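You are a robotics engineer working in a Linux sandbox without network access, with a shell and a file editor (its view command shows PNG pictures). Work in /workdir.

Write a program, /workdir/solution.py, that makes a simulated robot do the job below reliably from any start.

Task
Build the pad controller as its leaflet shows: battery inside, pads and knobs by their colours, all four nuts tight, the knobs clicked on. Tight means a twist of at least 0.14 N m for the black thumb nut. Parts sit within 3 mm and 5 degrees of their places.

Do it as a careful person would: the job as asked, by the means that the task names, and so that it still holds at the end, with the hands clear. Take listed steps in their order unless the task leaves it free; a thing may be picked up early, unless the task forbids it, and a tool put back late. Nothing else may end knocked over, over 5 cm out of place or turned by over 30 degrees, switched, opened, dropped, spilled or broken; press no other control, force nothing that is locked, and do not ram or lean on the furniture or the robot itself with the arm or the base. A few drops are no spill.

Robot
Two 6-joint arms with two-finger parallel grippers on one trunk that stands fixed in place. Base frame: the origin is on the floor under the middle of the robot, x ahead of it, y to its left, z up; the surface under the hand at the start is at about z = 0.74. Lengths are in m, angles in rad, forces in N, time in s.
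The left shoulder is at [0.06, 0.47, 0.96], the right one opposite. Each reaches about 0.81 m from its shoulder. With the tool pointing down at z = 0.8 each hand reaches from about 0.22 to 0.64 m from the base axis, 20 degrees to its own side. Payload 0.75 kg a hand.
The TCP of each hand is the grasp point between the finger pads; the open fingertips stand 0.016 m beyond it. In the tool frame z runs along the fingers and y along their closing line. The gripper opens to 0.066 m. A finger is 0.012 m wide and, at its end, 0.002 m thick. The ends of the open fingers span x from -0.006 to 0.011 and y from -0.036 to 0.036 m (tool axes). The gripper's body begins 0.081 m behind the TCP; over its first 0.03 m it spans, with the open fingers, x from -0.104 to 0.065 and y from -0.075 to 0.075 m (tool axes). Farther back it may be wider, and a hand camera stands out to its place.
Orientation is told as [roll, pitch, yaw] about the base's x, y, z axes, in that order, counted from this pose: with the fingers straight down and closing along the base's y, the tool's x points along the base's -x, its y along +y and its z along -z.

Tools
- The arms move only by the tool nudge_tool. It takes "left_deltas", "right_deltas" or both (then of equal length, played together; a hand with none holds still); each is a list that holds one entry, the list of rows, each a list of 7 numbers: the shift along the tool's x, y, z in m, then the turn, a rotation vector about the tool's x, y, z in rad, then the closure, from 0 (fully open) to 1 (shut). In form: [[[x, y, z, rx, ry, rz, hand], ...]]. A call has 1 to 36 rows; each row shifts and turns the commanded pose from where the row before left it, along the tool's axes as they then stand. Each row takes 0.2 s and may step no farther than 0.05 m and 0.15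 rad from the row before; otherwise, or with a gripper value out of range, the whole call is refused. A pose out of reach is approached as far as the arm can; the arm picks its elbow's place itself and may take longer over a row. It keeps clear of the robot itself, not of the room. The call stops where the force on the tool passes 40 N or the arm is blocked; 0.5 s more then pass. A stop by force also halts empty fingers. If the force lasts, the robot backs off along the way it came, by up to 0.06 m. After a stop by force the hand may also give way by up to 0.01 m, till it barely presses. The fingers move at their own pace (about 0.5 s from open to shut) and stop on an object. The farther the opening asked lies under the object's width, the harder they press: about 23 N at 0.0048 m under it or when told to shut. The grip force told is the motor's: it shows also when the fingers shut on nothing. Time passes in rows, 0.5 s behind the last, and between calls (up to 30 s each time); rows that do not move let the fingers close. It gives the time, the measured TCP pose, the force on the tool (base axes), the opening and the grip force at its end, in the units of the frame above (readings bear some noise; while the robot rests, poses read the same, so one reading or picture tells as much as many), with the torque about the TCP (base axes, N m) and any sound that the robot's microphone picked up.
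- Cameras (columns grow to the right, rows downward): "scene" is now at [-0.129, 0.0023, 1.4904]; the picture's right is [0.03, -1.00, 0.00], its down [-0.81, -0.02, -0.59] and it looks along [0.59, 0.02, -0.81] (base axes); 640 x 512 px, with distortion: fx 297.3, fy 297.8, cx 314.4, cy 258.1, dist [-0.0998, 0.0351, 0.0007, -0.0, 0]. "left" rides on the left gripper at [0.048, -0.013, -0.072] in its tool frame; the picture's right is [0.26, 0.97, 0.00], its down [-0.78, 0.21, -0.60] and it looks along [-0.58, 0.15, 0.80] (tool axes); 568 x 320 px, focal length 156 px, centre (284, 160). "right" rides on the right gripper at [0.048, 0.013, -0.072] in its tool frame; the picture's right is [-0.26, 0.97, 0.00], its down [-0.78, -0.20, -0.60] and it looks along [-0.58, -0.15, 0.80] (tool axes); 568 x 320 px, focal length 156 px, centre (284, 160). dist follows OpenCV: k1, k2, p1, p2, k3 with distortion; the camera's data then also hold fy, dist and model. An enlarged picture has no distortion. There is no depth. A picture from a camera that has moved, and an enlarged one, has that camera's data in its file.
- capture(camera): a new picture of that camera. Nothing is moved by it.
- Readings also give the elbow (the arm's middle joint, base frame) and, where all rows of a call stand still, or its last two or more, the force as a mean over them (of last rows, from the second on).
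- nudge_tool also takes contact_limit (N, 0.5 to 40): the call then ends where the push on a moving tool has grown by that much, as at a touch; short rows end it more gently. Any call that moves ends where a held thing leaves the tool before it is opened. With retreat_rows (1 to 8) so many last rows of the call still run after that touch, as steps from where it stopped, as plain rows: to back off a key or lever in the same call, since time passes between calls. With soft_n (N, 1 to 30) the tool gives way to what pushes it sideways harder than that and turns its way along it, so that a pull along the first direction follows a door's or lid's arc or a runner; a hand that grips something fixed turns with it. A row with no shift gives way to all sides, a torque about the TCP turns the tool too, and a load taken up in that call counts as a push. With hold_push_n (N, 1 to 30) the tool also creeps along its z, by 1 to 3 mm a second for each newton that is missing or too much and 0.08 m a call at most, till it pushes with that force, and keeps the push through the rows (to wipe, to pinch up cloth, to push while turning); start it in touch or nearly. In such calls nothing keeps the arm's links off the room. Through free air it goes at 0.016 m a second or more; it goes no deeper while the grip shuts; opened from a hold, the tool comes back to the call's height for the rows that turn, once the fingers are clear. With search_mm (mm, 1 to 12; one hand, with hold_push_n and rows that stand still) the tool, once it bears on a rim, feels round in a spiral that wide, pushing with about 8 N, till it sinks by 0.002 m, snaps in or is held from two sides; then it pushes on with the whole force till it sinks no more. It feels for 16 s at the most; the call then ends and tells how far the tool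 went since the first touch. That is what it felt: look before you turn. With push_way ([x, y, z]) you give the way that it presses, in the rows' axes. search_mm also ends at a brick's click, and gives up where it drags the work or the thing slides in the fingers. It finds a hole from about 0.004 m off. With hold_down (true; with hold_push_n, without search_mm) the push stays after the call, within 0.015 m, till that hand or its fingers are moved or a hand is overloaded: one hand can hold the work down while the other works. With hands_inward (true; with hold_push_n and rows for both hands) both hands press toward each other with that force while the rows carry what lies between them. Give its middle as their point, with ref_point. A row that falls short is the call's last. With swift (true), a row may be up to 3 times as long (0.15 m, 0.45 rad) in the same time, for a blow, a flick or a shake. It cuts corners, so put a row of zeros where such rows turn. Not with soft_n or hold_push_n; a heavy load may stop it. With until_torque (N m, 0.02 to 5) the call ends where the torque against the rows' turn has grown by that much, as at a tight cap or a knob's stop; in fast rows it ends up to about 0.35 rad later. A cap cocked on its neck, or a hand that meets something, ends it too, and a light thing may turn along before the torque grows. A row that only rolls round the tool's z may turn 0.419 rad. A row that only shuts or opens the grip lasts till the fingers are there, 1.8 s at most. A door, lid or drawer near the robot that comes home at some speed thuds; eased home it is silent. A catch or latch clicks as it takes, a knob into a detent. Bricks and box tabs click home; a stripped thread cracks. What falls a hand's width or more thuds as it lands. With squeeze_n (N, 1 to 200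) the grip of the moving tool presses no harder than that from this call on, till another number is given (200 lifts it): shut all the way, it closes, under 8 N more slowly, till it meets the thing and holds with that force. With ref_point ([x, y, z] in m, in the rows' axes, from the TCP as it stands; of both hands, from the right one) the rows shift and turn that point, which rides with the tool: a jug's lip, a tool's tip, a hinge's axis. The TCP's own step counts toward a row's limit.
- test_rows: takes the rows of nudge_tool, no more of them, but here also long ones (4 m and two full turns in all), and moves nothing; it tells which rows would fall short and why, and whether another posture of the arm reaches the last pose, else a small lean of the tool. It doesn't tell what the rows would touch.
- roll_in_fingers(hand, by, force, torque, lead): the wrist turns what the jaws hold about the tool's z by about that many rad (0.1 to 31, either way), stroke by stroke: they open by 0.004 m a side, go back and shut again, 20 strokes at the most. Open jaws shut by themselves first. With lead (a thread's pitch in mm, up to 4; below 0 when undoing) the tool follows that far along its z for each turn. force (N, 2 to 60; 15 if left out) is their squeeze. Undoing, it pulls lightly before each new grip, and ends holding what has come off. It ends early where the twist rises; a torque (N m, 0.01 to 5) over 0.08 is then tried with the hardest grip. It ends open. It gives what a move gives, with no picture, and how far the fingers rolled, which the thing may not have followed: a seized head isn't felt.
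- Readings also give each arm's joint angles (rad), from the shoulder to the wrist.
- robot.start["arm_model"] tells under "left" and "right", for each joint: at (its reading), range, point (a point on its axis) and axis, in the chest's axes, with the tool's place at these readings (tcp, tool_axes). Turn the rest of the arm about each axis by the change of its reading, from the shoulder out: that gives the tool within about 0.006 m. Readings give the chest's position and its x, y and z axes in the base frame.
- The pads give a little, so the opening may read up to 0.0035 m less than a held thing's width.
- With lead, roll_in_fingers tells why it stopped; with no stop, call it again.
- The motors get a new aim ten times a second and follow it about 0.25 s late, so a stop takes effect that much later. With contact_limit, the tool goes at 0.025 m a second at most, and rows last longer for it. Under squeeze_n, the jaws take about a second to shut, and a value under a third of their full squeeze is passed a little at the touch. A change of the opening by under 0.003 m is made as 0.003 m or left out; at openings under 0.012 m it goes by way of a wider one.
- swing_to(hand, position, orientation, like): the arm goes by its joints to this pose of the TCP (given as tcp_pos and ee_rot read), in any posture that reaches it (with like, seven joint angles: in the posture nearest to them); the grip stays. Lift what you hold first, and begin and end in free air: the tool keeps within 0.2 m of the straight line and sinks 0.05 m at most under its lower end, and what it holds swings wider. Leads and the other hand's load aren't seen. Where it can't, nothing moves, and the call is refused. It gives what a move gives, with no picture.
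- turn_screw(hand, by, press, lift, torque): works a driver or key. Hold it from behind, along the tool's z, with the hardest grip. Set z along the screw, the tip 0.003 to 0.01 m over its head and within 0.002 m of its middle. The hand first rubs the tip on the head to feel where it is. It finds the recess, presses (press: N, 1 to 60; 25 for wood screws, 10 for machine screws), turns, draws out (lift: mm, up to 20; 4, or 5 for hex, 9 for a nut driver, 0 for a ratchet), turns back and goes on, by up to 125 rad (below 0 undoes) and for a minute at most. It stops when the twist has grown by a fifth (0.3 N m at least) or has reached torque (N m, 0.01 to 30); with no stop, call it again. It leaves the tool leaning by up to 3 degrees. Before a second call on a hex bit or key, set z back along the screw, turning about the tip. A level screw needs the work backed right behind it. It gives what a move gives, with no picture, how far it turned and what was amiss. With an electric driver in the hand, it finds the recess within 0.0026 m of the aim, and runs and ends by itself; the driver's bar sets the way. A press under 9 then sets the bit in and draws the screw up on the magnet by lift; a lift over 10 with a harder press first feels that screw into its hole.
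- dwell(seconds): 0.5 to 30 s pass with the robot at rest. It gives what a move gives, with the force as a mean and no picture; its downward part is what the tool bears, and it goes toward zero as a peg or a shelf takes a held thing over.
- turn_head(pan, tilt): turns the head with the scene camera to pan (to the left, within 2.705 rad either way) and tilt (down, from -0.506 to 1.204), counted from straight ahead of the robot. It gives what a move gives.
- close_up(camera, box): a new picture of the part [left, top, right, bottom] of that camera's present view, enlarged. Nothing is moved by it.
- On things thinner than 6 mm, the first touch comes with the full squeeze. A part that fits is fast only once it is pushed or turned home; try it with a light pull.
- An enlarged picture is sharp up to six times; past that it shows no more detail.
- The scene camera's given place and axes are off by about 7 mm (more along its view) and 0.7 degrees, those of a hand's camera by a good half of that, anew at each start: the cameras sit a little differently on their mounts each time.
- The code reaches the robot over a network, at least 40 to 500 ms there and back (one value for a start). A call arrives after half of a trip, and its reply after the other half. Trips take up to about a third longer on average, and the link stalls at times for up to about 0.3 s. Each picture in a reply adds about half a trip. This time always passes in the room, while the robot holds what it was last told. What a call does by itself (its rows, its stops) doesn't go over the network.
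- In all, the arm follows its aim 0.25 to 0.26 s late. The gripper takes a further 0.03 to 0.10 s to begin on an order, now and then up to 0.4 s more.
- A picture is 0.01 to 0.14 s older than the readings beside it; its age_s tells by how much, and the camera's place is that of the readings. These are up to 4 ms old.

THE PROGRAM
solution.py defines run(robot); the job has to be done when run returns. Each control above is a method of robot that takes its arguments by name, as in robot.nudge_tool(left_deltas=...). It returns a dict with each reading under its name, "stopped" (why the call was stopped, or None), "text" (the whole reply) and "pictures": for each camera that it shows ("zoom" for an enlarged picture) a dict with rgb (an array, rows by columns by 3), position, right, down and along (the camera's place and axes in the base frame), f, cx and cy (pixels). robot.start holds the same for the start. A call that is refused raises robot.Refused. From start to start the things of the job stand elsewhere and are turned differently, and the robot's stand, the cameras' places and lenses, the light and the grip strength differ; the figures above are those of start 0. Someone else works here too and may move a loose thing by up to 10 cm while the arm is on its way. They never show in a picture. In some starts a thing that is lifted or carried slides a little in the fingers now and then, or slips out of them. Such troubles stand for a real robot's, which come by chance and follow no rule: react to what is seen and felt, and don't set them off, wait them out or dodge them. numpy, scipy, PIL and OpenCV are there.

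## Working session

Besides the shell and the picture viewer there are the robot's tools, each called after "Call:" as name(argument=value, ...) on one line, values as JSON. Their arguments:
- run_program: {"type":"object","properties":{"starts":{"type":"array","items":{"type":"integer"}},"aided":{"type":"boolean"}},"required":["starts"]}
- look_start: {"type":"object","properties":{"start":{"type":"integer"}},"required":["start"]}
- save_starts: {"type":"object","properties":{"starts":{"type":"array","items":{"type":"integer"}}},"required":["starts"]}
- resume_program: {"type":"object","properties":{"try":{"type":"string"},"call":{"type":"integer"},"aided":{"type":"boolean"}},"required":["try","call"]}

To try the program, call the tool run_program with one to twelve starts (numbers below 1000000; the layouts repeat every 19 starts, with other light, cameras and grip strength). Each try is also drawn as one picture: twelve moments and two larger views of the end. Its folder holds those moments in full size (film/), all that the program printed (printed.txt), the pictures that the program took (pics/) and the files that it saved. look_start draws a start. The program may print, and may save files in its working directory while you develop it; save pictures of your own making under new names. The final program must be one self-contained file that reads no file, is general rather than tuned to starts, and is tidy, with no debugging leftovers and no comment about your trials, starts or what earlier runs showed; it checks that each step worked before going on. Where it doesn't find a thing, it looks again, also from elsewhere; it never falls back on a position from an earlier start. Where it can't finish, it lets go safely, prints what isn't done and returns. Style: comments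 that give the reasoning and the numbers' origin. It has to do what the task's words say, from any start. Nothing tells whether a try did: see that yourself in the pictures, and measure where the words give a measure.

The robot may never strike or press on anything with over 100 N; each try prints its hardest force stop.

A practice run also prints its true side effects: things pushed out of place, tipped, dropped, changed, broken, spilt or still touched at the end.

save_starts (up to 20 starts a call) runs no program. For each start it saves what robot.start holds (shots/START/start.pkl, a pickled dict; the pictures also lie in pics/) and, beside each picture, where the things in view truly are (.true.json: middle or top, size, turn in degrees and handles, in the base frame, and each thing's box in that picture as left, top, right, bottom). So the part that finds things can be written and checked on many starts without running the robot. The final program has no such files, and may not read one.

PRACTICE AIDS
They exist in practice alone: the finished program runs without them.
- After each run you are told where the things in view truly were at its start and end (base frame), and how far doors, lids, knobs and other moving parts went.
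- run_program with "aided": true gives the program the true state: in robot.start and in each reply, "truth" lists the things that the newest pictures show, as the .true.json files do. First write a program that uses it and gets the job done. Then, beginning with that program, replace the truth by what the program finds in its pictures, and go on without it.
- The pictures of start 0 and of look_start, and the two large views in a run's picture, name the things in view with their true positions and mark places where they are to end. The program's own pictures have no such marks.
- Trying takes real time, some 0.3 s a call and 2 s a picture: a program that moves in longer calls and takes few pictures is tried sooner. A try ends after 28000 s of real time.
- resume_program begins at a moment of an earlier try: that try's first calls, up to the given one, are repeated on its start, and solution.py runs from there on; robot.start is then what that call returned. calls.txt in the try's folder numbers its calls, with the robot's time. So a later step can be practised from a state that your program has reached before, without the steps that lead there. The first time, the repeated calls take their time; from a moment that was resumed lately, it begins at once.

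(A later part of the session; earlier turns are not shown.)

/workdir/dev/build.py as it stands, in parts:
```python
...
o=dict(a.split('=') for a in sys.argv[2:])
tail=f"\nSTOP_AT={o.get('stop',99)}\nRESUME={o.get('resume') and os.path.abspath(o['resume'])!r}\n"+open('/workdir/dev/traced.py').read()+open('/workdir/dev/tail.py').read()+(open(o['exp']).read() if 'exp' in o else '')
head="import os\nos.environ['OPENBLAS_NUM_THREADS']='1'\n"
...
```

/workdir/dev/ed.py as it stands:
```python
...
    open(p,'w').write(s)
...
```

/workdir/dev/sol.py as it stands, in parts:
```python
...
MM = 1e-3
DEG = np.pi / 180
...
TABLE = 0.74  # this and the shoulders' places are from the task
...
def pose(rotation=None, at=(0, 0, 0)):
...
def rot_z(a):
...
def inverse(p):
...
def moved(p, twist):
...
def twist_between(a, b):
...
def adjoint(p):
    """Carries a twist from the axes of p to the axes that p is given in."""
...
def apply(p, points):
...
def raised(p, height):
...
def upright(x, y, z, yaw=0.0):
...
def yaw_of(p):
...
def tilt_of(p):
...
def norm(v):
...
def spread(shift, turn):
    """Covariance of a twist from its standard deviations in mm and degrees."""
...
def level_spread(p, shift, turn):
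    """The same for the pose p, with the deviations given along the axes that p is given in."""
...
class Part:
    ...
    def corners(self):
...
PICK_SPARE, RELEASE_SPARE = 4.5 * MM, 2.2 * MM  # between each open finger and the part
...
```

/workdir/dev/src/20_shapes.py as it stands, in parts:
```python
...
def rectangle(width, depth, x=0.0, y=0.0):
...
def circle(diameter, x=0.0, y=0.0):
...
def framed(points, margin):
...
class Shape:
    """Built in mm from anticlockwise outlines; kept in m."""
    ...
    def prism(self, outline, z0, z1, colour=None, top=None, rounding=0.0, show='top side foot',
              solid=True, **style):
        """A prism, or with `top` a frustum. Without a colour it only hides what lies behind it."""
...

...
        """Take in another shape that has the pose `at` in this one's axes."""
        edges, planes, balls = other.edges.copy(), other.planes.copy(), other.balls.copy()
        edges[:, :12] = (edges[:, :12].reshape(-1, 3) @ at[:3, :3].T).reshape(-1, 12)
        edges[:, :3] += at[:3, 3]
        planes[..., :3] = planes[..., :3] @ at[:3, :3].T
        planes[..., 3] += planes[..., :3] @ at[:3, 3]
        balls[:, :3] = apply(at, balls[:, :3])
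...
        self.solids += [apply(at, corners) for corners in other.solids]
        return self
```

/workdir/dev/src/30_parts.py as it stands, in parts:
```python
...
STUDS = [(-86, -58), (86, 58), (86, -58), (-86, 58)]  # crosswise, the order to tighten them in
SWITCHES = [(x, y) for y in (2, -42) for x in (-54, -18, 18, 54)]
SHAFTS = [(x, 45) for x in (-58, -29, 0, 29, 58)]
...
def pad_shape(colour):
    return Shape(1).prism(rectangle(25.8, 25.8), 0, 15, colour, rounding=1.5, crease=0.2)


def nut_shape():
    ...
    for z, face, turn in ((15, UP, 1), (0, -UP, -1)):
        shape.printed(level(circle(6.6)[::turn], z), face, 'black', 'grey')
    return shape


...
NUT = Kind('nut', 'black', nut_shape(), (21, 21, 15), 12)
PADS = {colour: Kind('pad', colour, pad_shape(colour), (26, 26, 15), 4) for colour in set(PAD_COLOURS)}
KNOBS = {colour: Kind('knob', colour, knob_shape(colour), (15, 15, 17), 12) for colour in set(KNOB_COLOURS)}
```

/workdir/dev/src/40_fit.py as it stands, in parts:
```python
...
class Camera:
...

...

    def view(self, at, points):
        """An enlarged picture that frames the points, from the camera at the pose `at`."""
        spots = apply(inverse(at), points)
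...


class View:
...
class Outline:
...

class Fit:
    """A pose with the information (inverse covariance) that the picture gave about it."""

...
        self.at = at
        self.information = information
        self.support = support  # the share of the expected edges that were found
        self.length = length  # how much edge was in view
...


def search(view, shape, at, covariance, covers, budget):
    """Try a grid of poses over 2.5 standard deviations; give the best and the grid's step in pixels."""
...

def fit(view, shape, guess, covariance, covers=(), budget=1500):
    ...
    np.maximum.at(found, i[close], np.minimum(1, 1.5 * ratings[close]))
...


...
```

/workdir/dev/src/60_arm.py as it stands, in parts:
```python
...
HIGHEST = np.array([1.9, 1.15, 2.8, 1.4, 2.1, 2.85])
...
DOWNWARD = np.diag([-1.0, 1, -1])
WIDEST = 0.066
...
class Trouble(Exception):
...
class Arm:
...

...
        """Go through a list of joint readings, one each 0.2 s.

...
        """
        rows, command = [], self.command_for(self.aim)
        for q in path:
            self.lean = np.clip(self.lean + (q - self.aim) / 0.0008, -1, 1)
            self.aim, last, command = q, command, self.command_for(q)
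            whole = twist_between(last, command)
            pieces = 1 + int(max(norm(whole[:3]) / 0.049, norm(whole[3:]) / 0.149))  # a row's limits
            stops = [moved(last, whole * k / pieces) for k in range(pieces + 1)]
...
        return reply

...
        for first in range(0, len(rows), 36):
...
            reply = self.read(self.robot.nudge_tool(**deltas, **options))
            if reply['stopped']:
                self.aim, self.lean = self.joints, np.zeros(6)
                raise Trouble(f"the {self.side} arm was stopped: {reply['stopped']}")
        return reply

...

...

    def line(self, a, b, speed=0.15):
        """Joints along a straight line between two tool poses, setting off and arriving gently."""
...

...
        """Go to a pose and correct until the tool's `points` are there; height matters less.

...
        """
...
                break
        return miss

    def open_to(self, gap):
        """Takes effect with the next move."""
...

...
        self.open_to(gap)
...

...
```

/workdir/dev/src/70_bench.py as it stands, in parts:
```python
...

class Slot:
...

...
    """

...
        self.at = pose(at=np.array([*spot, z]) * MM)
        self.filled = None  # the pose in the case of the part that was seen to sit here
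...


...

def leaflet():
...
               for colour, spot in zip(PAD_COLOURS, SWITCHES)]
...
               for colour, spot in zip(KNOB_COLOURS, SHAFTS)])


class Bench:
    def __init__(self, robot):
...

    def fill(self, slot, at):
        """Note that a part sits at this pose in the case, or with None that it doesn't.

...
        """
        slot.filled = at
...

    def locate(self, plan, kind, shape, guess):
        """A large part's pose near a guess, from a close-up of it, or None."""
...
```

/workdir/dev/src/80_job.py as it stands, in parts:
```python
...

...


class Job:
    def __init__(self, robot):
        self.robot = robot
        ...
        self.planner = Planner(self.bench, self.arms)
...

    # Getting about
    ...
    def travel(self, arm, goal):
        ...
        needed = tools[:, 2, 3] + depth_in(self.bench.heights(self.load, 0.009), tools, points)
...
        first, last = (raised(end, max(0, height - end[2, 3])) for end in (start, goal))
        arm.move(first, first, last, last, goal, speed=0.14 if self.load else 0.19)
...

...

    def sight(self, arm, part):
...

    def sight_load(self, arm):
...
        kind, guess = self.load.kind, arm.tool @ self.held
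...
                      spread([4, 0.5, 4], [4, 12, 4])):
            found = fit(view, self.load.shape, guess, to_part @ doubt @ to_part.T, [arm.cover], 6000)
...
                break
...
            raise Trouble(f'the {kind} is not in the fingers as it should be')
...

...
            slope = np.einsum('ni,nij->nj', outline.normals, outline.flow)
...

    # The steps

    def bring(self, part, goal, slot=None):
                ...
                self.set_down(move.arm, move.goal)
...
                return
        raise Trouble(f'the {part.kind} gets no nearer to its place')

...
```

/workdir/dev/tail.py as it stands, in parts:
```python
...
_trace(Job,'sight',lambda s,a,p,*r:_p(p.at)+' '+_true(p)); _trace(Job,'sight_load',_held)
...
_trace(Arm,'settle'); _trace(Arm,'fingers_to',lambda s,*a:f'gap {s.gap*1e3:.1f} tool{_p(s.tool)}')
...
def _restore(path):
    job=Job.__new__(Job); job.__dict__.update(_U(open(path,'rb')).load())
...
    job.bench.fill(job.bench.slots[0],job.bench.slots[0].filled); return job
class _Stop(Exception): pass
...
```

```bash
cd /workdir && python - <<'E'
def sub(p,*pairs):
    p='dev/src/'+p; s=open(p).read()
    for a,b in pairs:
        assert s.count(a)==1,(p,a,s.count(a)); s=s.replace(a,b)
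    open(p,'w').write(s)
def cut(p,a,b,new):
    p='dev/src/'+p; s=open(p).read(); i=s.index(a); j=s.index(b,i) if b else len(s); open(p,'w').write(s[:i]+new+s[j:])
open('dev/ed.py','w').write('''def sub(p,*pairs):
    p='/workdir/dev/src/'+p if '/' not in p else p; s=open(p).read()
    for a,b in pairs:
        assert s.count(a)==1,(p,a,s.count(a)); s=s.replace(a,b)
    open(p,'w').write(s)
def cut(p,a,b,new):
    p='/workdir/dev/src/'+p if '/' not in p else p; s=open(p).read(); i=s.index(a); j=s.index(b,i) if b else len(s); open(p,'w').write(s[:i]+new+s[j:])
''')
sub('30_parts.py',("rectangle(26, 26), 0, 14.7, colour, rounding=1.2","rectangle(25.8, 25.8), 0, 15, colour, rounding=1.5"),("(26, 26, 14.7)","(26, 26, 15)"),("circle(6.5)[::turn]","circle(6.6)[::turn]"))
cut('20_shapes.py','    def add(self, other, at):',None,'''    def add(self, other, at, with_edges=True):
        """Take in another shape that has the pose `at` in this one's axes."""
        edges, planes, balls = other.edges.copy(), other.planes.copy(), other.balls.copy()
        edges[:, :12] = (edges[:, :12].reshape(-1, 3) @ at[:3, :3].T).reshape(-1, 12)
        edges[:, :3] += at[:3, 3]
        planes[..., :3] = planes[..., :3] @ at[:3, :3].T
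        planes[..., 3] += planes[..., :3] @ at[:3, 3]
        balls[:, :3] = apply(at, balls[:, :3])
        if with_edges:
            self.edges = np.vstack([self.edges, edges])
        self.planes, self.balls = np.concatenate([self.planes, planes]), np.vstack([self.balls, balls])
        self.solids += [apply(at, corners) for corners in other.solids]
        return self
''')
cut('40_fit.py','class Fit:','def search(','''class Fit:
    """A pose with the information (inverse covariance) that the picture gave about it."""

    def __init__(self, at, information=np.zeros((6, 6)), support=0.0, length=0.0, tempered=None):
        self.at = at
        self.information = information
        self.support = support  # the share of the expected edges that were found
        self.length = length  # how much edge was in view
        self.tempered = at if tempered is None else tempered  # nearer the guess where edges tell little


''')
sub('40_fit.py',("    return Fit(at, information, found @ outline.weights / outline.weights.sum(), outline.length)\n",
'''    # Whole stretches of edge, some 25 mm each, err together: by 0.3 pixels and by 0.1 mm in the model.
    trust = outline.length / 0.025 / outline.count * sigma ** 2 / (0.3 ** 2 + (0.1 * MM * outline.scale) ** 2)
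    trust = min(trust, 1)
    back = np.linalg.solve(trust * information + prior, (1 - trust) * prior @ twist_between(at, guess))
    return Fit(at, information, found @ outline.weights / outline.weights.sum(), outline.length, moved(at, back))
'''),
("    def view(self, at, points):\n",'''    def imagine(self, at):
        """A blank view, to work out what would be in sight from the pose `at`."""
        return View(dict(rgb=np.zeros((*self.size[::-1], 0)), f=self.f, cx=self.centre[0], cy=self.centre[1]), at)

    def view(self, at, points):
'''))
cut('60_arm.py','    def follow(self','    def line(self','''    def follow(self, path, learn=1.0, **options):
        """Go through a list of joint readings, one each 0.2 s.

        The share `learn` of what the joints then fall short of is added to later moves. In touch
        with something that must be none, since it would only press harder.
        """
        rows, command = [], self.command_for(self.aim)
        for q in path:
            self.lean = np.clip(self.lean + (q - self.aim) / 0.0008, -1, 1)
            self.aim, last, command = q, command, self.command_for(q)
            whole = twist_between(last, command)
            pieces = 1 + int(max(norm(whole[:3]) / 0.049, norm(whole[3:]) / 0.149))  # a row's limits
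            stops = [moved(last, whole * k / pieces) for k in range(pieces + 1)]
            rows += [twist_between(a, b).tolist() for a, b in zip(stops, stops[1:])]
        reply = self.send(rows, **options)
        self.aim = self.aim + learn * (self.joints - self.aim)
        return reply

    def send(self, rows, **options):
        for first in range(0, len(rows), 36):
            deltas = {f'{self.side}_deltas': [[[*row, self.closure] for row in rows[first:first + 36]]]}
            reply = self.read(self.robot.nudge_tool(**deltas, **options))
            if reply['stopped']:
                self.aim, self.lean = self.joints, np.zeros(6)
                raise Trouble(f"the {self.side} arm was stopped: {reply['stopped']}")
        return reply

    def roll(self, angle, **options):
        """Turn the last joint alone, which may go faster than the others."""
        count = 1 + int(abs(angle) / 0.415)
        self.aim = self.aim + [0, 0, 0, 0, 0, self.sign * angle]
        return self.send([[0, 0, 0, 0, 0, float(angle) / count]] * count, **options)

    def push(self, force):
        """Aim so far past where the joints are that their springs press straight down with this force."""
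        rise = np.array([self.forward(self.joints + step)[2, 3] for step in 1e-5 * np.eye(6)])
        torques = -force * (rise - self.forward(self.joints)[2, 3]) / 1e-5
        return self.follow(np.linspace(self.aim, self.joints + torques / STIFFNESS, 4)[1:], learn=0)

''')
cut('60_arm.py','    def settle(self','    def open_to','''    def settle(self, goal, tolerance, points=(TIP,), least=1):
        """Go to a pose and correct until the tool's `points` are there; height matters less.

        Each move lands some 0.7 mm off by chance, so the corrections are averaged.
        """
        for count in range(1, 8):
            self.move(goal, speed=0.06, learn=max(1 / count, 0.35) if least > 1 or count > 1 else 0.7)
            miss = norm((apply(self.tool, points) - apply(goal, points)) * [1, 1, 0.3]).max()
            if miss < tolerance and count >= least:
                break
        return miss

''')
sub('60_arm.py',("    def fingers_to(self, gap):\n        self.open_to(gap)\n        return self.follow([self.aim], touching=True)","    def fingers_to(self, gap, **options):\n        self.open_to(gap)\n        return self.send([[0] * 6], **options)"),
("DOWNWARD = ","STIFFNESS = np.array([200, 450, 400, 150, 110, 30])  # N m per rad, from pressing on the bench\nDOWNWARD = "))
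cut('70_bench.py','    def fill(self','    def locate(','''    def fill(self, slot, at):
        """Note that a part sits at this pose in the case, or with None that it doesn't.

        The parts have some play, so the case goes by the edges of its topmost large part alone.
        """
        slot.filled = at
        layers = [(CASE, pose())] + [(other.kind, other.filled) for other in self.slots if other.filled is not None]
        top = [kind for kind, _ in layers if kind.large][-1]
        self.case.shape = Shape(top.shape.spacing)
        for kind, where in layers:
            self.case.shape.add(kind.shape, where, kind is top)

''')
sub('70_bench.py',("        self.filled = None  # the pose in the case of the part that was seen to sit here\n","        self.filled = None  # the pose in the case of the part that was seen to sit here\n        self.done = False  # a nut has also to be tight, and a knob to have clicked\n"))
cut('80_job.py','    def sight(self','    # The steps','''    def view_of(self, arm, kind, at):
        return arm.view(apply(arm.tool, WIDE_FRAME) if kind.large else framed(apply(at, kind.corners), 0.012))

    def sight(self, arm, part):
        """Measure with the hand's camera where a resting part is."""
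        guess = part.at
        if abs(guess[2, 3] - TABLE) < 0.005 and tilt_of(guess) < 4 * DEG and part.kind not in (BOARD, PLATE):
            guess = upright(*guess[:2, 3], TABLE, yaw_of(guess))
        noise = level_spread(guess, [3, 3, 0.5], [0.2, 0.2, 0 if part.kind.round else 1.5 if part.kind.large else 4])
        found = fit(self.view_of(arm, part.kind, guess), part.shape, guess, noise + arm.errors.doubt(arm.eye, guess),
                    self.covers(arm, part), 4000)
        if found.support < 0.58:
            raise Trouble(f'the {part.kind} is not where it was')
        part.at = found.tempered

    def sight_load(self, arm):
        """Measure how the part sits in the fingers: as before, unless a slide explains the picture better."""
        kind, guess = self.load.kind, arm.tool @ self.held
        view, to_part, best = self.view_of(arm, kind, guess), adjoint(inverse(self.held) @ pose(at=TIP)), Fit(guess)
        for doubt in (spread([0.8, 0.2, 0.3], [0.4, 0.5, 0.5]), spread([2, 0.3, 2], [1.5, 4, 1.5]),
                      spread([4, 0.5, 4], [4, 12, 4])):
            found = fit(view, self.load.shape, guess, to_part @ doubt @ to_part.T, [arm.cover], 6000)
            if found.support > best.support + 0.08:
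                best = found
            if best.support > 0.88:
                break
        if best.support < 0.58:
            raise Trouble(f'the {kind} is not in the fingers as it should be')
        self.load.at = best.tempered
        self.held = inverse(arm.tool) @ best.tempered

    def vantage(self, arm, hover):
        """A pose near `hover` from which the camera sees most of the case past the sheet in the hand."""
        def vagueness(tool):
            view = arm.camera.imagine(tool @ arm.eye_in_hand(arm.errors.value))
            covers = [(arm.cover[0], tool, 3 * MM), (Shape().prism(rectangle(200, 144), 0, 8), tool @ self.held, 0)]
            outline = Outline(view, case.shape, case.at, covers)
            slope = np.einsum('ni,nij->nj', outline.normals, outline.flow)
            covariance = np.linalg.inv(slope.T @ slope * outline.length / 0.025 / max(outline.count, 1)
                                       + np.linalg.inv(spread([3, 3, 1], [0.3, 0.3, 1.5])))
            return np.sqrt(np.diag(covariance) @ [1, 1, 0, 0, 0, 0.1 ** 2]) + 0.004 * norm((tool - hover)[:3, 3])

        case = self.bench.case
        tools = [pose(at=rot_z(way) @ [shift, 0, 0]) @ hover for shift in (0, 0.06, 0.085, 0.11)
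                 for way in np.arange(0, 360 if shift else 1, 30) * DEG]
        return min((tool for tool in tools if arm.room(tool) > -0.05), key=vagueness, default=hover)

    def is_seated(self, arm, part, home):
        """Look whether a part sits at `home`. If it sits askew, note how."""
        kind = part.kind
        view, covers = self.view_of(arm, kind, home), self.covers(arm, part)[:1 if kind.large else None]
        doubts = ((spread([2, 2, 1], [0.4, 0.4, 1.5]), spread([3, 3, 6], [3, 3, 2])) if kind.large else
                  (spread([0.6, 0.6, 0.3], [0.3, 0.3, 1.5]), spread(3, [6, 6, 6 * (not kind.round)])))
        found = fit(view, kind.shape, home, doubts[0], covers, 4000)
        if found.support < 0.88:
            askew = fit(view, kind.shape, raised(home, 0.004), doubts[1], covers, 8000)
            found = askew if askew.support > found.support + 0.1 else found
        if found.support < 0.6:
            raise Trouble(f'the {kind} is not at its place')
        part.at = found.tempered
        miss = apply(inverse(home) @ part.at, kind.corners) - kind.corners
        return miss[:, 2].max() < 2.5 * MM and (kind.large or norm(miss[:4, :2].mean(0)) < 2.5 * MM)

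    # Taking and putting

    def pick(self, part, move):
        arm, grip = move.arm, move.grip
        self.park(other for other in self.arms if other is not arm)
        part.at = move.start
        arm.open_to(WIDEST if part.kind.large else grip.width + 0.02)
        self.travel(arm, raised(part.at @ grip.tool, 0.04))
        self.sight(arm, part)
        goal = part.at @ grip.tool
        arm.open_to(max(0.013, grip.width + 2 * PICK_SPARE))
        arm.settle(raised(goal, 0.022 if part.kind is CASE else 0.016), 1.8 * MM)
        arm.settle(raised(goal, 0.004), 1.2 * MM)
        arm.move(goal, learn=0)
        arm.fingers_to(0)
        if not -4 * MM < arm.gap - grip.width < 3 * MM or arm.gap < MM:
            raise Trouble(f'the fingers closed to {arm.gap / MM:.0f} mm on the {part.kind}')
        self.load, self.held, self.origin = part, inverse(arm.tool) @ part.at, part.at
        self.held[1, 3] -= apply(self.held @ grip.tool, TIP)[1]  # the fingers centre it
        arm.move(raised(goal, 0.02), speed=0.06)
        self.sight_load(arm)

    @staticmethod
    def lower(arm, goal):
        """Feel down to just under the goal, or till the tool lags; tells how far over the goal it is."""
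        height = arm.tool_at(arm.aim)[2, 3] - goal[2, 3]
        while True:
            height = max(height - 2.5 * MM, -2 * MM)
            arm.move(raised(goal, height), learn=0)
            over = arm.tool[2, 3] - goal[2, 3]
            if over - height > 3 * MM or height <= -2 * MM:
                return over

    def seat(self, arm, goal, enough):
        """Lower the part; where it bears on a rim, peck round about till it sinks in."""
        over = self.lower(arm, goal)
        for spot in PECKS:
            if over < enough:
                break
            beside = pose(at=goal[:3, :2] @ spot * [1, 1, 0]) @ goal
            here = arm.tool_at(arm.aim)
            here[2, 3] = goal[2, 3] + over + 2.5 * MM
            arm.move(here, raised(beside, over + 2.5 * MM), raised(beside, over), raised(beside, over - 3 * MM), learn=0)
            before, over = over, arm.tool[2, 3] - goal[2, 3]
            if before - over > 1.3 * MM:
                over = self.lower(arm, beside)
        return over

    def release(self, arm, spare=RELEASE_SPARE):
        """Stop pressing, open a little and go straight up."""
        self.load.at, self.load = arm.tool @ self.held, None
        arm.follow([arm.joints], learn=0)
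        arm.fingers_to(max(0.013, arm.gap + 2 * spare + 2 * MM))
        arm.move(raised(arm.tool, 0.02), raised(arm.tool, 0.04), speed=0.06)
        arm.fingers_to(WIDEST)

    def tool_for(self, arm, at):
        goal = at @ inverse(self.held)
        if arm.room(goal) < -0.13:
            raise Trouble(f'the {self.load.kind} sits so in the fingers that its place is out of reach')
        return goal

    def set_down(self, arm, at):
        part = self.load
        self.travel(arm, raised(self.tool_for(arm, at), 0.012))
        self.sight_load(arm)
        goal = self.tool_for(arm, at)
        arm.settle(raised(goal, 0.004), 2 * MM)
        self.lower(arm, goal)
        self.release(arm, PICK_SPARE)
        part.at = at
        self.sight(arm, part)

    def mount(self, arm, slot, at):
        """`at` is the slot's pose in the case, in the variant that suits the grip."""
        case, kind, part = self.bench.case, slot.kind, self.load
        hover = raised(self.tool_for(arm, case.at @ at), slot.entry + 0.012)
        if kind.large:
            self.travel(arm, self.vantage(arm, hover))
            self.sight(arm, case)
            self.travel(arm, hover)
        else:
            self.travel(arm, hover)
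            self.sight(arm, case)
        self.sight_load(arm)
        goal = self.tool_for(arm, case.at @ at)
        arm.settle(raised(goal, slot.entry + 0.003), 0.9 * MM, apply(self.held, kind.corners[:4]), least=3)
        over = self.seat(arm, raised(goal, slot.let_go), slot.enough)
        if over > (slot.entry - slot.let_go + slot.enough) / 2:
            raise Trouble(f"the {kind} doesn't go in")
        if kind is NUT:
            self.start_nut(arm)
        elif kind.round:
            self.push_knob(arm, slot)
        self.release(arm)
        if not kind.large:
            self.sight(arm, case)
        if self.is_seated(arm, part, raised(case.at @ at, slot.let_go * (kind is NUT))):
            self.bench.loose.remove(part)
            self.bench.fill(slot, at)
            if kind.large:
                case.at = part.at @ inverse(at)

''')
sub('80_job.py',("        self.load, self.held = None, None  # the part in a hand, and its pose in the tool's axes\n","        self.load = self.held = self.origin = None  # a part in a hand, its pose there and where it lay\n"),
("        height = needed.max() + (0.012 if self.load else 0.02)\n","        height = needed.max() + (0.011 if self.load else 0.02)\n"),
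("            if last:\n                return\n","            if last and (not slot or slot.filled is not None):\n                return\n"),
("class Job:\n","PECKS = np.vstack([[0, 0], circle(2.6)[[0, 12, 4, 16, 8, 20]], circle(5)[[0, 12, 6, 18, 3, 15, 9, 21]]]) * MM\n\n\nclass Job:\n"))
cut('70_bench.py','class Slot:','        self.at = pose(at','''class Slot:
    """A part's place in the case, with heights (mm) of its underside.

    It sits at `z`, first meets something at `entry` and is taken down by hand to `let_go`, or to
    no more than `enough` over that.
    """

    def __init__(self, kind, spot, z, entry, let_go, enough):
        self.kind, self.enough = kind, enough * MM
        self.entry, self.let_go = (entry - z) * MM, (let_go - z) * MM
''')
cut('70_bench.py','def leaflet():','class Bench','''def leaflet():
    """Pads slide down their domes alone. The plate drops the last bit: the pads leave the fingers no room."""
    return ([Slot(BATTERY, (0, 0), FLOOR_TOP, BAY_TOP, FLOOR_TOP, 1.3),
             Slot(BOARD, (0, 0), POST_TOP, STUD_TOP, POST_TOP, 3)]
            + [Slot(PADS[colour], spot, BOARD_TOP, BOARD_TOP + 6, BOARD_TOP, 3)
               for colour, spot in zip(PAD_COLOURS, SWITCHES)]
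            + [Slot(PLATE, (0, 0), WALL_TOP, STUD_TOP, STUD_TOP - 4, 2.5)]
            + [Slot(NUT, spot, PLATE_TOP, STUD_TOP, STUD_TOP - 6, 2) for spot in STUDS]
            + [Slot(KNOBS[colour], spot, PLATE_TOP + 1, BOARD_TOP + 19.6, BOARD_TOP + 15, 2)
               for colour, spot in zip(KNOB_COLOURS, SHAFTS)])


''')
E
cat > dev/traced.py <<'E'
TRACE_IN=['seat','tighten','start_nut','push_knob']; TRACE_OUT=['vantage']
E
python - <<'E'
import sys; sys.path.insert(0,'/workdir/dev')
from ed import *
sub('/workdir/dev/tail.py',("_trace(Job,'lower',lambda s,a,*r:f'F{a.force} tool{_p(a.tool)}')","_lo=Job.lower; Job.lower=lambda s,*a:_lo(*a) if _lo.__code__.co_varnames[0]!='self' else _lo(s,*a)\n_trace(Job,'lower',lambda s,a,*r:f'F{a.force} tool{_p(a.tool)}'); _trace(Job,'is_seated',lambda s,a,p,*r:_p(p.at)+' '+_true(p))"),
("    job.bench.fill(job.bench.slots[0],job.bench.slots[0].filled); return job","""    old=job.bench.slots; job.bench.slots=leaflet()
    for a,b in zip(old,job.bench.slots):
        b.__dict__.update({k:v for k,v in a.__dict__.items() if k in('filled','done')})
        if b.filled is not None: b.filled=b.at
    job.bench.fill(job.bench.slots[0],job.bench.slots[0].filled); return job"""))
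E
python dev/build.py dev stop=11 resume=runs/011_start0/state_0151_slot0.pkl
```

```text
(no output)
```

Call:
resume_program(try="011_start0", call=151, aided=true)

```text
start 0: the program ran to its end; ended at 604 s after 350 calls; force stops 0; side effects: none; picture: runs/015_start0/film.png
truly, at the start (base frame, m): pad controller case middle [0.54, -0.005, 0.765], turned -90.0 degrees; block battery middle [0.42, 0.005, 0.748], turned 113.0 degrees; green circuit board middle [0.477, 0.258, 0.768], turned 37.0 degrees; yellow drum pad middle [0.422, 0.118, 0.747], turned 8.0 degrees; green drum pad middle [0.318, 0.308, 0.747], turned -93.0 degrees; blue drum pad middle [0.287, 0.108, 0.747], turned -78.0 degrees; red drum pad middle [0.314, 0.25, 0.747], turned 108.0 degrees; green drum pad middle [0.35, 0.114, 0.747], turned 85.0 degrees; white face plate middle [0.574, -0.271, 0.759], turned -91.0 degrees; black thumb nut middle [0.393, -0.054, 0.747], turned 16.0 degrees; black thumb nut middle [0.381, -0.11, 0.747], turned 36.0 degrees; black thumb nut middle [0.359, -0.188, 0.747], turned -59.0 degrees; black thumb nut middle [0.457, -0.303, 0.747], turned 77.0 degrees; small orange knob middle [0.321, 0.018, 0.748], turned 103.0 degrees; small black knob middle [0.397, -0.24, 0.748], turned -150.0 degrees; small purple knob middle [0.286, -0.158, 0.748], turned 51.0 degrees
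truly, at the end (base frame, m): pad controller case middle [0.369, -0.006, 0.765], turned -180.0 degrees; green circuit board middle [0.368, -0.006, 0.779], turned -180.0 degrees; red drum pad middle [0.422, -0.007, 0.777], turned -179.0 degrees; yellow drum pad middle [0.386, -0.007, 0.777], turned 0.0 degrees; green drum pad middle [0.314, 0.036, 0.777], turned 91.0 degrees; blue drum pad middle [0.422, 0.036, 0.777], turned -90.0 degrees; blue drum pad middle [0.314, -0.008, 0.777], turned -90.0 degrees; red drum pad middle [0.386, 0.037, 0.777], turned -90.0 degrees; yellow drum pad middle [0.35, 0.037, 0.777], turned -90.0 degrees; green drum pad middle [0.35, -0.008, 0.777], turned 90.0 degrees; white face plate middle [0.369, -0.006, 0.778], turned -180.0 degrees; black thumb nut middle [0.318, 0.171, 0.747], turned 106.0 degrees; black thumb nut middle [0.381, -0.11, 0.747], turned 36.0 degrees; black thumb nut middle [0.359, -0.188, 0.747], turned -59.0 degrees; black thumb nut middle [0.457, -0.303, 0.747], turned 77.0 degrees; small orange knob middle [0.419, -0.168, 0.748], turned 73.0 degrees
calls 501 pics 78 real 392 cpu 14
```

```bash
cd /workdir && grep -E "fit#.*(is_seated)|sight (left|right) case|lower|is_seated |TROU|vantage|arr\(4|Error|!!" runs/015_start0/trace.txt | sed -E 's/\([^)]*\) (\([^)]*\) )?= /= /' | cut -c1-150
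```

```text
 163    233     sight right case= None (372.2 -15.1 1.6 y180.0 t0.1) true-est [-3.2  9.1 -1.8] y-180.0 t0  
 168    236     settle (366.0 -15.0 40.9 y179.9 t10.0) 0.90 arr= 0.31  [4 calls] 
 171    238       lower right = 9.28 F[-2.1 -2.4  8.8] tool(366.7 -13.0 38.1 y179.9 t10.4) [3 calls] 
 176    243       lower right = 0.86 F[-0.8 -0.1  6.1] tool(366.1 -14.1 29.7 y179.9 t10.4) [4 calls] 
 181    249     sight right case= None (371.5 -15.2 1.4 y-180.0 t0.2) true-est [-2.6  9.3 -1.6] y-180.0 t0  
 182    249       fit#6 is_seated s0.88 L167 d[ 0.1 -0.6  0.4  1.1 -0.6  0.2]
 182    249       fit#6 is_seated s0.95 L146 d[-0.  -0.5 -3.4  1.6 -0.2  0.2]
 182    249     is_seated right battery= True (371.5 -14.6 7.3 y-179.9 t0.3) true-est [-2.5  9.5  0.2] y-180.0 t1  
 192    270     vantage left = (414.1 13.2 83.9 y-0.2 t20.0)   
 195    279     sight left case= None (370.7 -16.2 -0.4 y180.0 t0.1) true-est [-1.7 10.2  0.2] y-180.0 t0  
 200    284     settle (370.6 -61.3 73.3 y-0.3 t20.3) 0.90 arr= 0.86  [3 calls] 
 212    293       lower left = 0.82 F[-1.   3.8  5. ] tool(370.6 -61.6 47.3 y0.0 t20.4) [12 calls] 
 217    298       fit#11 is_seated s0.89 L2178 d[-0.7  1.2  0.5  0.  -0.1  0.1]
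 217    298     is_seated left board= True (371.4 -17.4 26.7 y-179.9 t0.0) true-est [-1.4 10.4  1.8] y-180.0 t0  
 233    320     sight left case= None (371.4 -17.4 0.4 y-179.9 t0.1) true-est [-2.4 11.4 -0.6] y-180.0 t0  
 241    326     settle (425.3 -19.5 60.4 y0.8 t16.3) 0.90 arr= 0.30  [7 calls] 
 246    330       lower left = -0.21 F[-1.   2.8  5.8] tool(425.4 -18.9 51.2 y0.9 t16.5) [5 calls] 
 251    334     sight left case= None (370.6 -16.8 0.2 y-179.6 t0.1) true-est [-1.6 10.8 -0.4] y-180.0 t0  
 252    334       fit#22 is_seated s0.99 L139 d[-0.6  0.1  0.5 -0.1 -0.3  0.5]
 252    334     is_seated left red pad= True (424.1 -18.3 28.6 y0.8 t0.2) true-est [-1.1 10.3  0.9] y-179.0 t0  
 262    344     sight left case= None (370.5 -16.6 0.5 y-179.5 t0.1) true-est [-1.5 10.6 -0.7] y-180.0 t0  
 266    347     settle (390.0 -18.5 61.3 y1.3 t6.8) 0.90 arr= 0.62  [3 calls] 
 270    350       lower left = 2.97 F[-1.6  2.3  8.2] tool(390.0 -19.3 55.3 y1.1 t7.3) [4 calls] 
 275    354     sight left case= None (370.7 -16.7 0.3 y-179.8 t0.1) true-est [-1.7 10.7 -0.5] y-180.0 t0  
 276    354       fit#28 is_seated s0.98 L139 d[-0.5  0.2  0.5  0.2 -0.1 -0.2]
 276    354     is_seated left yellow pad= True (388.4 -18.4 28.6 y-0.0 t0.1) true-est [-1.4 10.4  0.9] y0.0 t0  
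 287    372     sight left case= None (371.3 -17.1 0.3 y-179.6 t0.1) true-est [-2.4 11.1 -0.5] y-180.0 t0  
 291    374     settle (349.5 -18.8 59.1 y-179.1 t1.6) 0.90 arr= 0.63  [3 calls] 
 296    378       lower left = -0.01 F[ 1.1 -0.4 11. ] tool(350.5 -19.2 50.1 y-179.2 t1.9) [5 calls] 
 301    382     sight left case= None (371.9 -17.4 0.4 y-179.9 t0.1) true-est [-2.9 11.4 -0.6] y-180.0 t0  
 302    382       fit#34 is_seated s0.84 L139 d[-0.7  0.   0.2 -0.3 -0.1  0.5]
 302    382       fit#34 is_seated s0.89 L139 d[-0.6 -0.  -3.6 -0.3 -1.3  0.6]
 302    382     is_seated left green pad= True (354.5 -19.5 28.6 y-179.4 t0.1) true-est [-2.5 10.5  0.9] y91.0 t0  
 313    394     sight left case= None (372.0 -17.2 0.3 y-179.9 t0.1) true-est [-3.  11.2 -0.5] y-180.0 t0  
 321    400     settle (313.8 -19.5 57.8 y179.9 t0.3) 0.90 arr= 0.80  [7 calls] 
 326    404       lower left = 0.53 F[-2.6  6.6  7.4] tool(313.0 -18.4 49.3 y180.0 t0.3) [5 calls] 
 331    408     sight left case= None (371.1 -17.0 0.5 y-179.9 t0.1) true-est [-2.1 11.  -0.7] y-180.0 t0  
 332    408       fit#40 is_seated s0.97 L127 d[ 0.2  0.3  0.3 -0.1 -0.1 -0.1]
 332    408     is_seated left blue pad= True (316.8 -19.4 28.8 y-179.9 t0.1) true-est [-1.9 10.4  0.7] y-90.0 t0  
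 343    428     sight left case= None (370.5 -17.0 0.8 y-179.9 t0.1) true-est [-1.6 11.  -1. ] y-180.0 t0  
 347    431     settle (426.0 25.5 59.7 y-0.3 t9.9) 0.90 arr= 0.31  [3 calls] 
 350    433       lower left = 4.67 F[-2.2  0.4  6.1] tool(427.6 25.6 55.4 y-0.2 t10.2) [3 calls] 
 354    438       lower left = 0.17 F[ 1.7 -2.   8.4] tool(425.7 25.8 50.9 y-0.1 t10.2) [2 calls] 
 359    442     sight left case= None (370.7 -16.6 0.6 y-179.8 t0.0) true-est [-1.7 10.6 -0.8] y-180.0 t0  
 360    442       fit#46 is_seated s0.98 L139 d[ 0.1 -0.4  0.3  0.1 -0.2 -0.3]
 360    442     is_seated left blue pad= True (424.7 25.2 28.9 y-0.0 t0.0) true-est [-1.7 10.8  0.6] y-90.0 t0  
 372    465     sight left case= None (371.0 -16.7 0.6 y-179.8 t0.1) true-est [-2.  10.7 -0.8] y-180.0 t0  
 379    470     settle (392.1 25.7 59.6 y-0.0 t7.0) 0.90 arr= 0.86  [6 calls] 
 384    474       lower left = 0.38 F[-1.1  0.8  7.8] tool(391.9 26.5 50.9 y0.0 t7.1) [5 calls] 
 389    478     sight left case= None (370.6 -15.4 0.7 y-179.6 t0.1) true-est [-1.6  9.4 -0.9] y-180.0 t0  
 390    478       fit#52 is_seated s0.98 L139 d[-0.5  0.   0.5 -0.  -0.2 -0.2]
 390    478     is_seated left red pad= True (388.0 26.8 28.9 y0.2 t0.1) true-est [-1.  10.2  0.6] y-90.0 t0  
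 401    492     sight left case= None (371.0 -16.2 0.5 y-179.8 t0.1) true-est [-1.9 10.1 -0.7] y-180.0 t0  
 409    498     settle (352.3 29.3 59.1 y89.9 t0.4) 0.90 arr= 1.52  [7 calls] 
 414    502       lower left = 0.50 F[-1.7 -0.2  9.3] tool(352.8 29.9 50.6 y90.0 t0.7) [5 calls] 
 419    506     sight left case= None (370.8 -16.1 0.5 y-179.8 t0.1) true-est [-1.8 10.  -0.7] y-180.0 t0  
 420    506       fit#58 is_seated s0.95 L139 d[ 0.4 -0.2  0.6 -0.3  0.1 -0.2]
 420    506     is_seated left yellow pad= True (352.7 26.4 28.9 y90.0 t0.1) true-est [-1.7 10.6  0.6] y-90.0 t0  
 431    526     sight left case= None (371.2 -15.4 0.4 y-179.7 t0.1) true-est [-2.3  9.4 -0.6] y-180.0 t0  
 436    530     settle (311.5 26.1 58.6 y-179.6 t9.9) 0.90 arr= 0.41  [4 calls] 
 441    534       lower left = 0.34 F[-1.8  3.   7.6] tool(311.3 26.7 49.9 y-179.5 t9.7) [5 calls] 
 446    538     sight left case= None (371.0 -15.6 0.6 y-179.7 t0.1) true-est [-2.   9.6 -0.8] y-180.0 t0  
 447    538       fit#64 is_seated s0.78 L115 d[ 0.3  0.1  0.2 -0.1 -0.1 -0.1]
 447    538       fit#64 is_seated s0.85 L126 d[ 0.3 -0.2 -3.4 -1.7 -1.2 -0.3]
 447    538     is_seated left green pad= True (316.5 26.0 28.9 y-179.8 t0.1) true-est [-2.5 10.   0.6] y90.0 t0  
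 456    555     vantage right = (261.0 -22.3 77.1 y-89.7 t0.2)   
 458    561     sight right case= None (371.6 -14.5 2.2 y-179.8 t0.2) true-est [-2.5  8.5 -2.4] y-180.0 t0  
 464    567     settle (371.4 -21.1 69.7 y-89.8 t0.2) 0.90 arr= 0.57  [4 calls] 
 467    570       lower right = 2.48 F[-1.7 -1.8  4. ] tool(372.1 -20.5 65.2 y-89.8 t0.2) [3 calls] 
 472    574       fit#69 is_seated s0.97 L2018 d[-2.3 -1.3 13.7 -0.1 -0.2 -0.2]
 472    574     is_seated right plate= False (373.7 -13.2 51.4 y-180.0 t0.1) true-est [-2.7  9.2 -0.4] y-180.0 t0  
 480    581     vantage right = (261.1 -22.2 76.4 y-89.5 t0.2)   
 482    584     sight right case= None (371.5 -14.5 1.8 y-179.8 t0.2) true-est [-2.5  8.5 -2. ] y-180.0 t0  
 487    589     settle (370.8 -22.2 67.0 y-89.5 t1.4) 0.90 arr= 0.81  [3 calls] 
 491    592       lower right = 0.90 F[-1.8 -1.4  4.5] tool(371.0 -22.2 60.9 y-89.8 t1.4) [4 calls] 
 496    597       fit#74 is_seated s0.83 L2015 d[ 0.  -0.8  1.7 -0.2 -0.  -0.3]
 496    597       fit#74 is_seated s0.83 L2015 d[ 0.  -0.8 -2.3 -0.2 -0.  -0.3]
 496    597     is_seated right plate= True (371.0 -14.8 37.4 y180.0 t0.2) true-est [-2.   8.8 -0.4] y-180.0 t0  
```

```bash
cd /workdir; ls; ls dev dev/src dev/exp; wc -l dev/src/*.py
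```

```text
dev
pics
runs
shots
solution.py
start0
dev:
__pycache__
build.py
ed.py
exp
joints.py
kin.py
mont.py
pm.py
rec.py
refit.py
show.py
sol.py
soldev.py
src
t_cal.py
t_detect.py
tail.py
tools.py
traced.py

dev/exp:
ramp.py
skip.py

dev/src:
10_geometry.py
20_shapes.py
30_parts.py
40_fit.py
50_finding.py
60_arm.py
70_bench.py
75_planning.py
80_job.py
  124 dev/src/10_geometry.py
  133 dev/src/20_shapes.py
  119 dev/src/30_parts.py
  246 dev/src/40_fit.py
  192 dev/src/50_finding.py
  240 dev/src/60_arm.py
  148 dev/src/70_bench.py
  207 dev/src/75_planning.py
  325 dev/src/80_job.py
 1734 total
```

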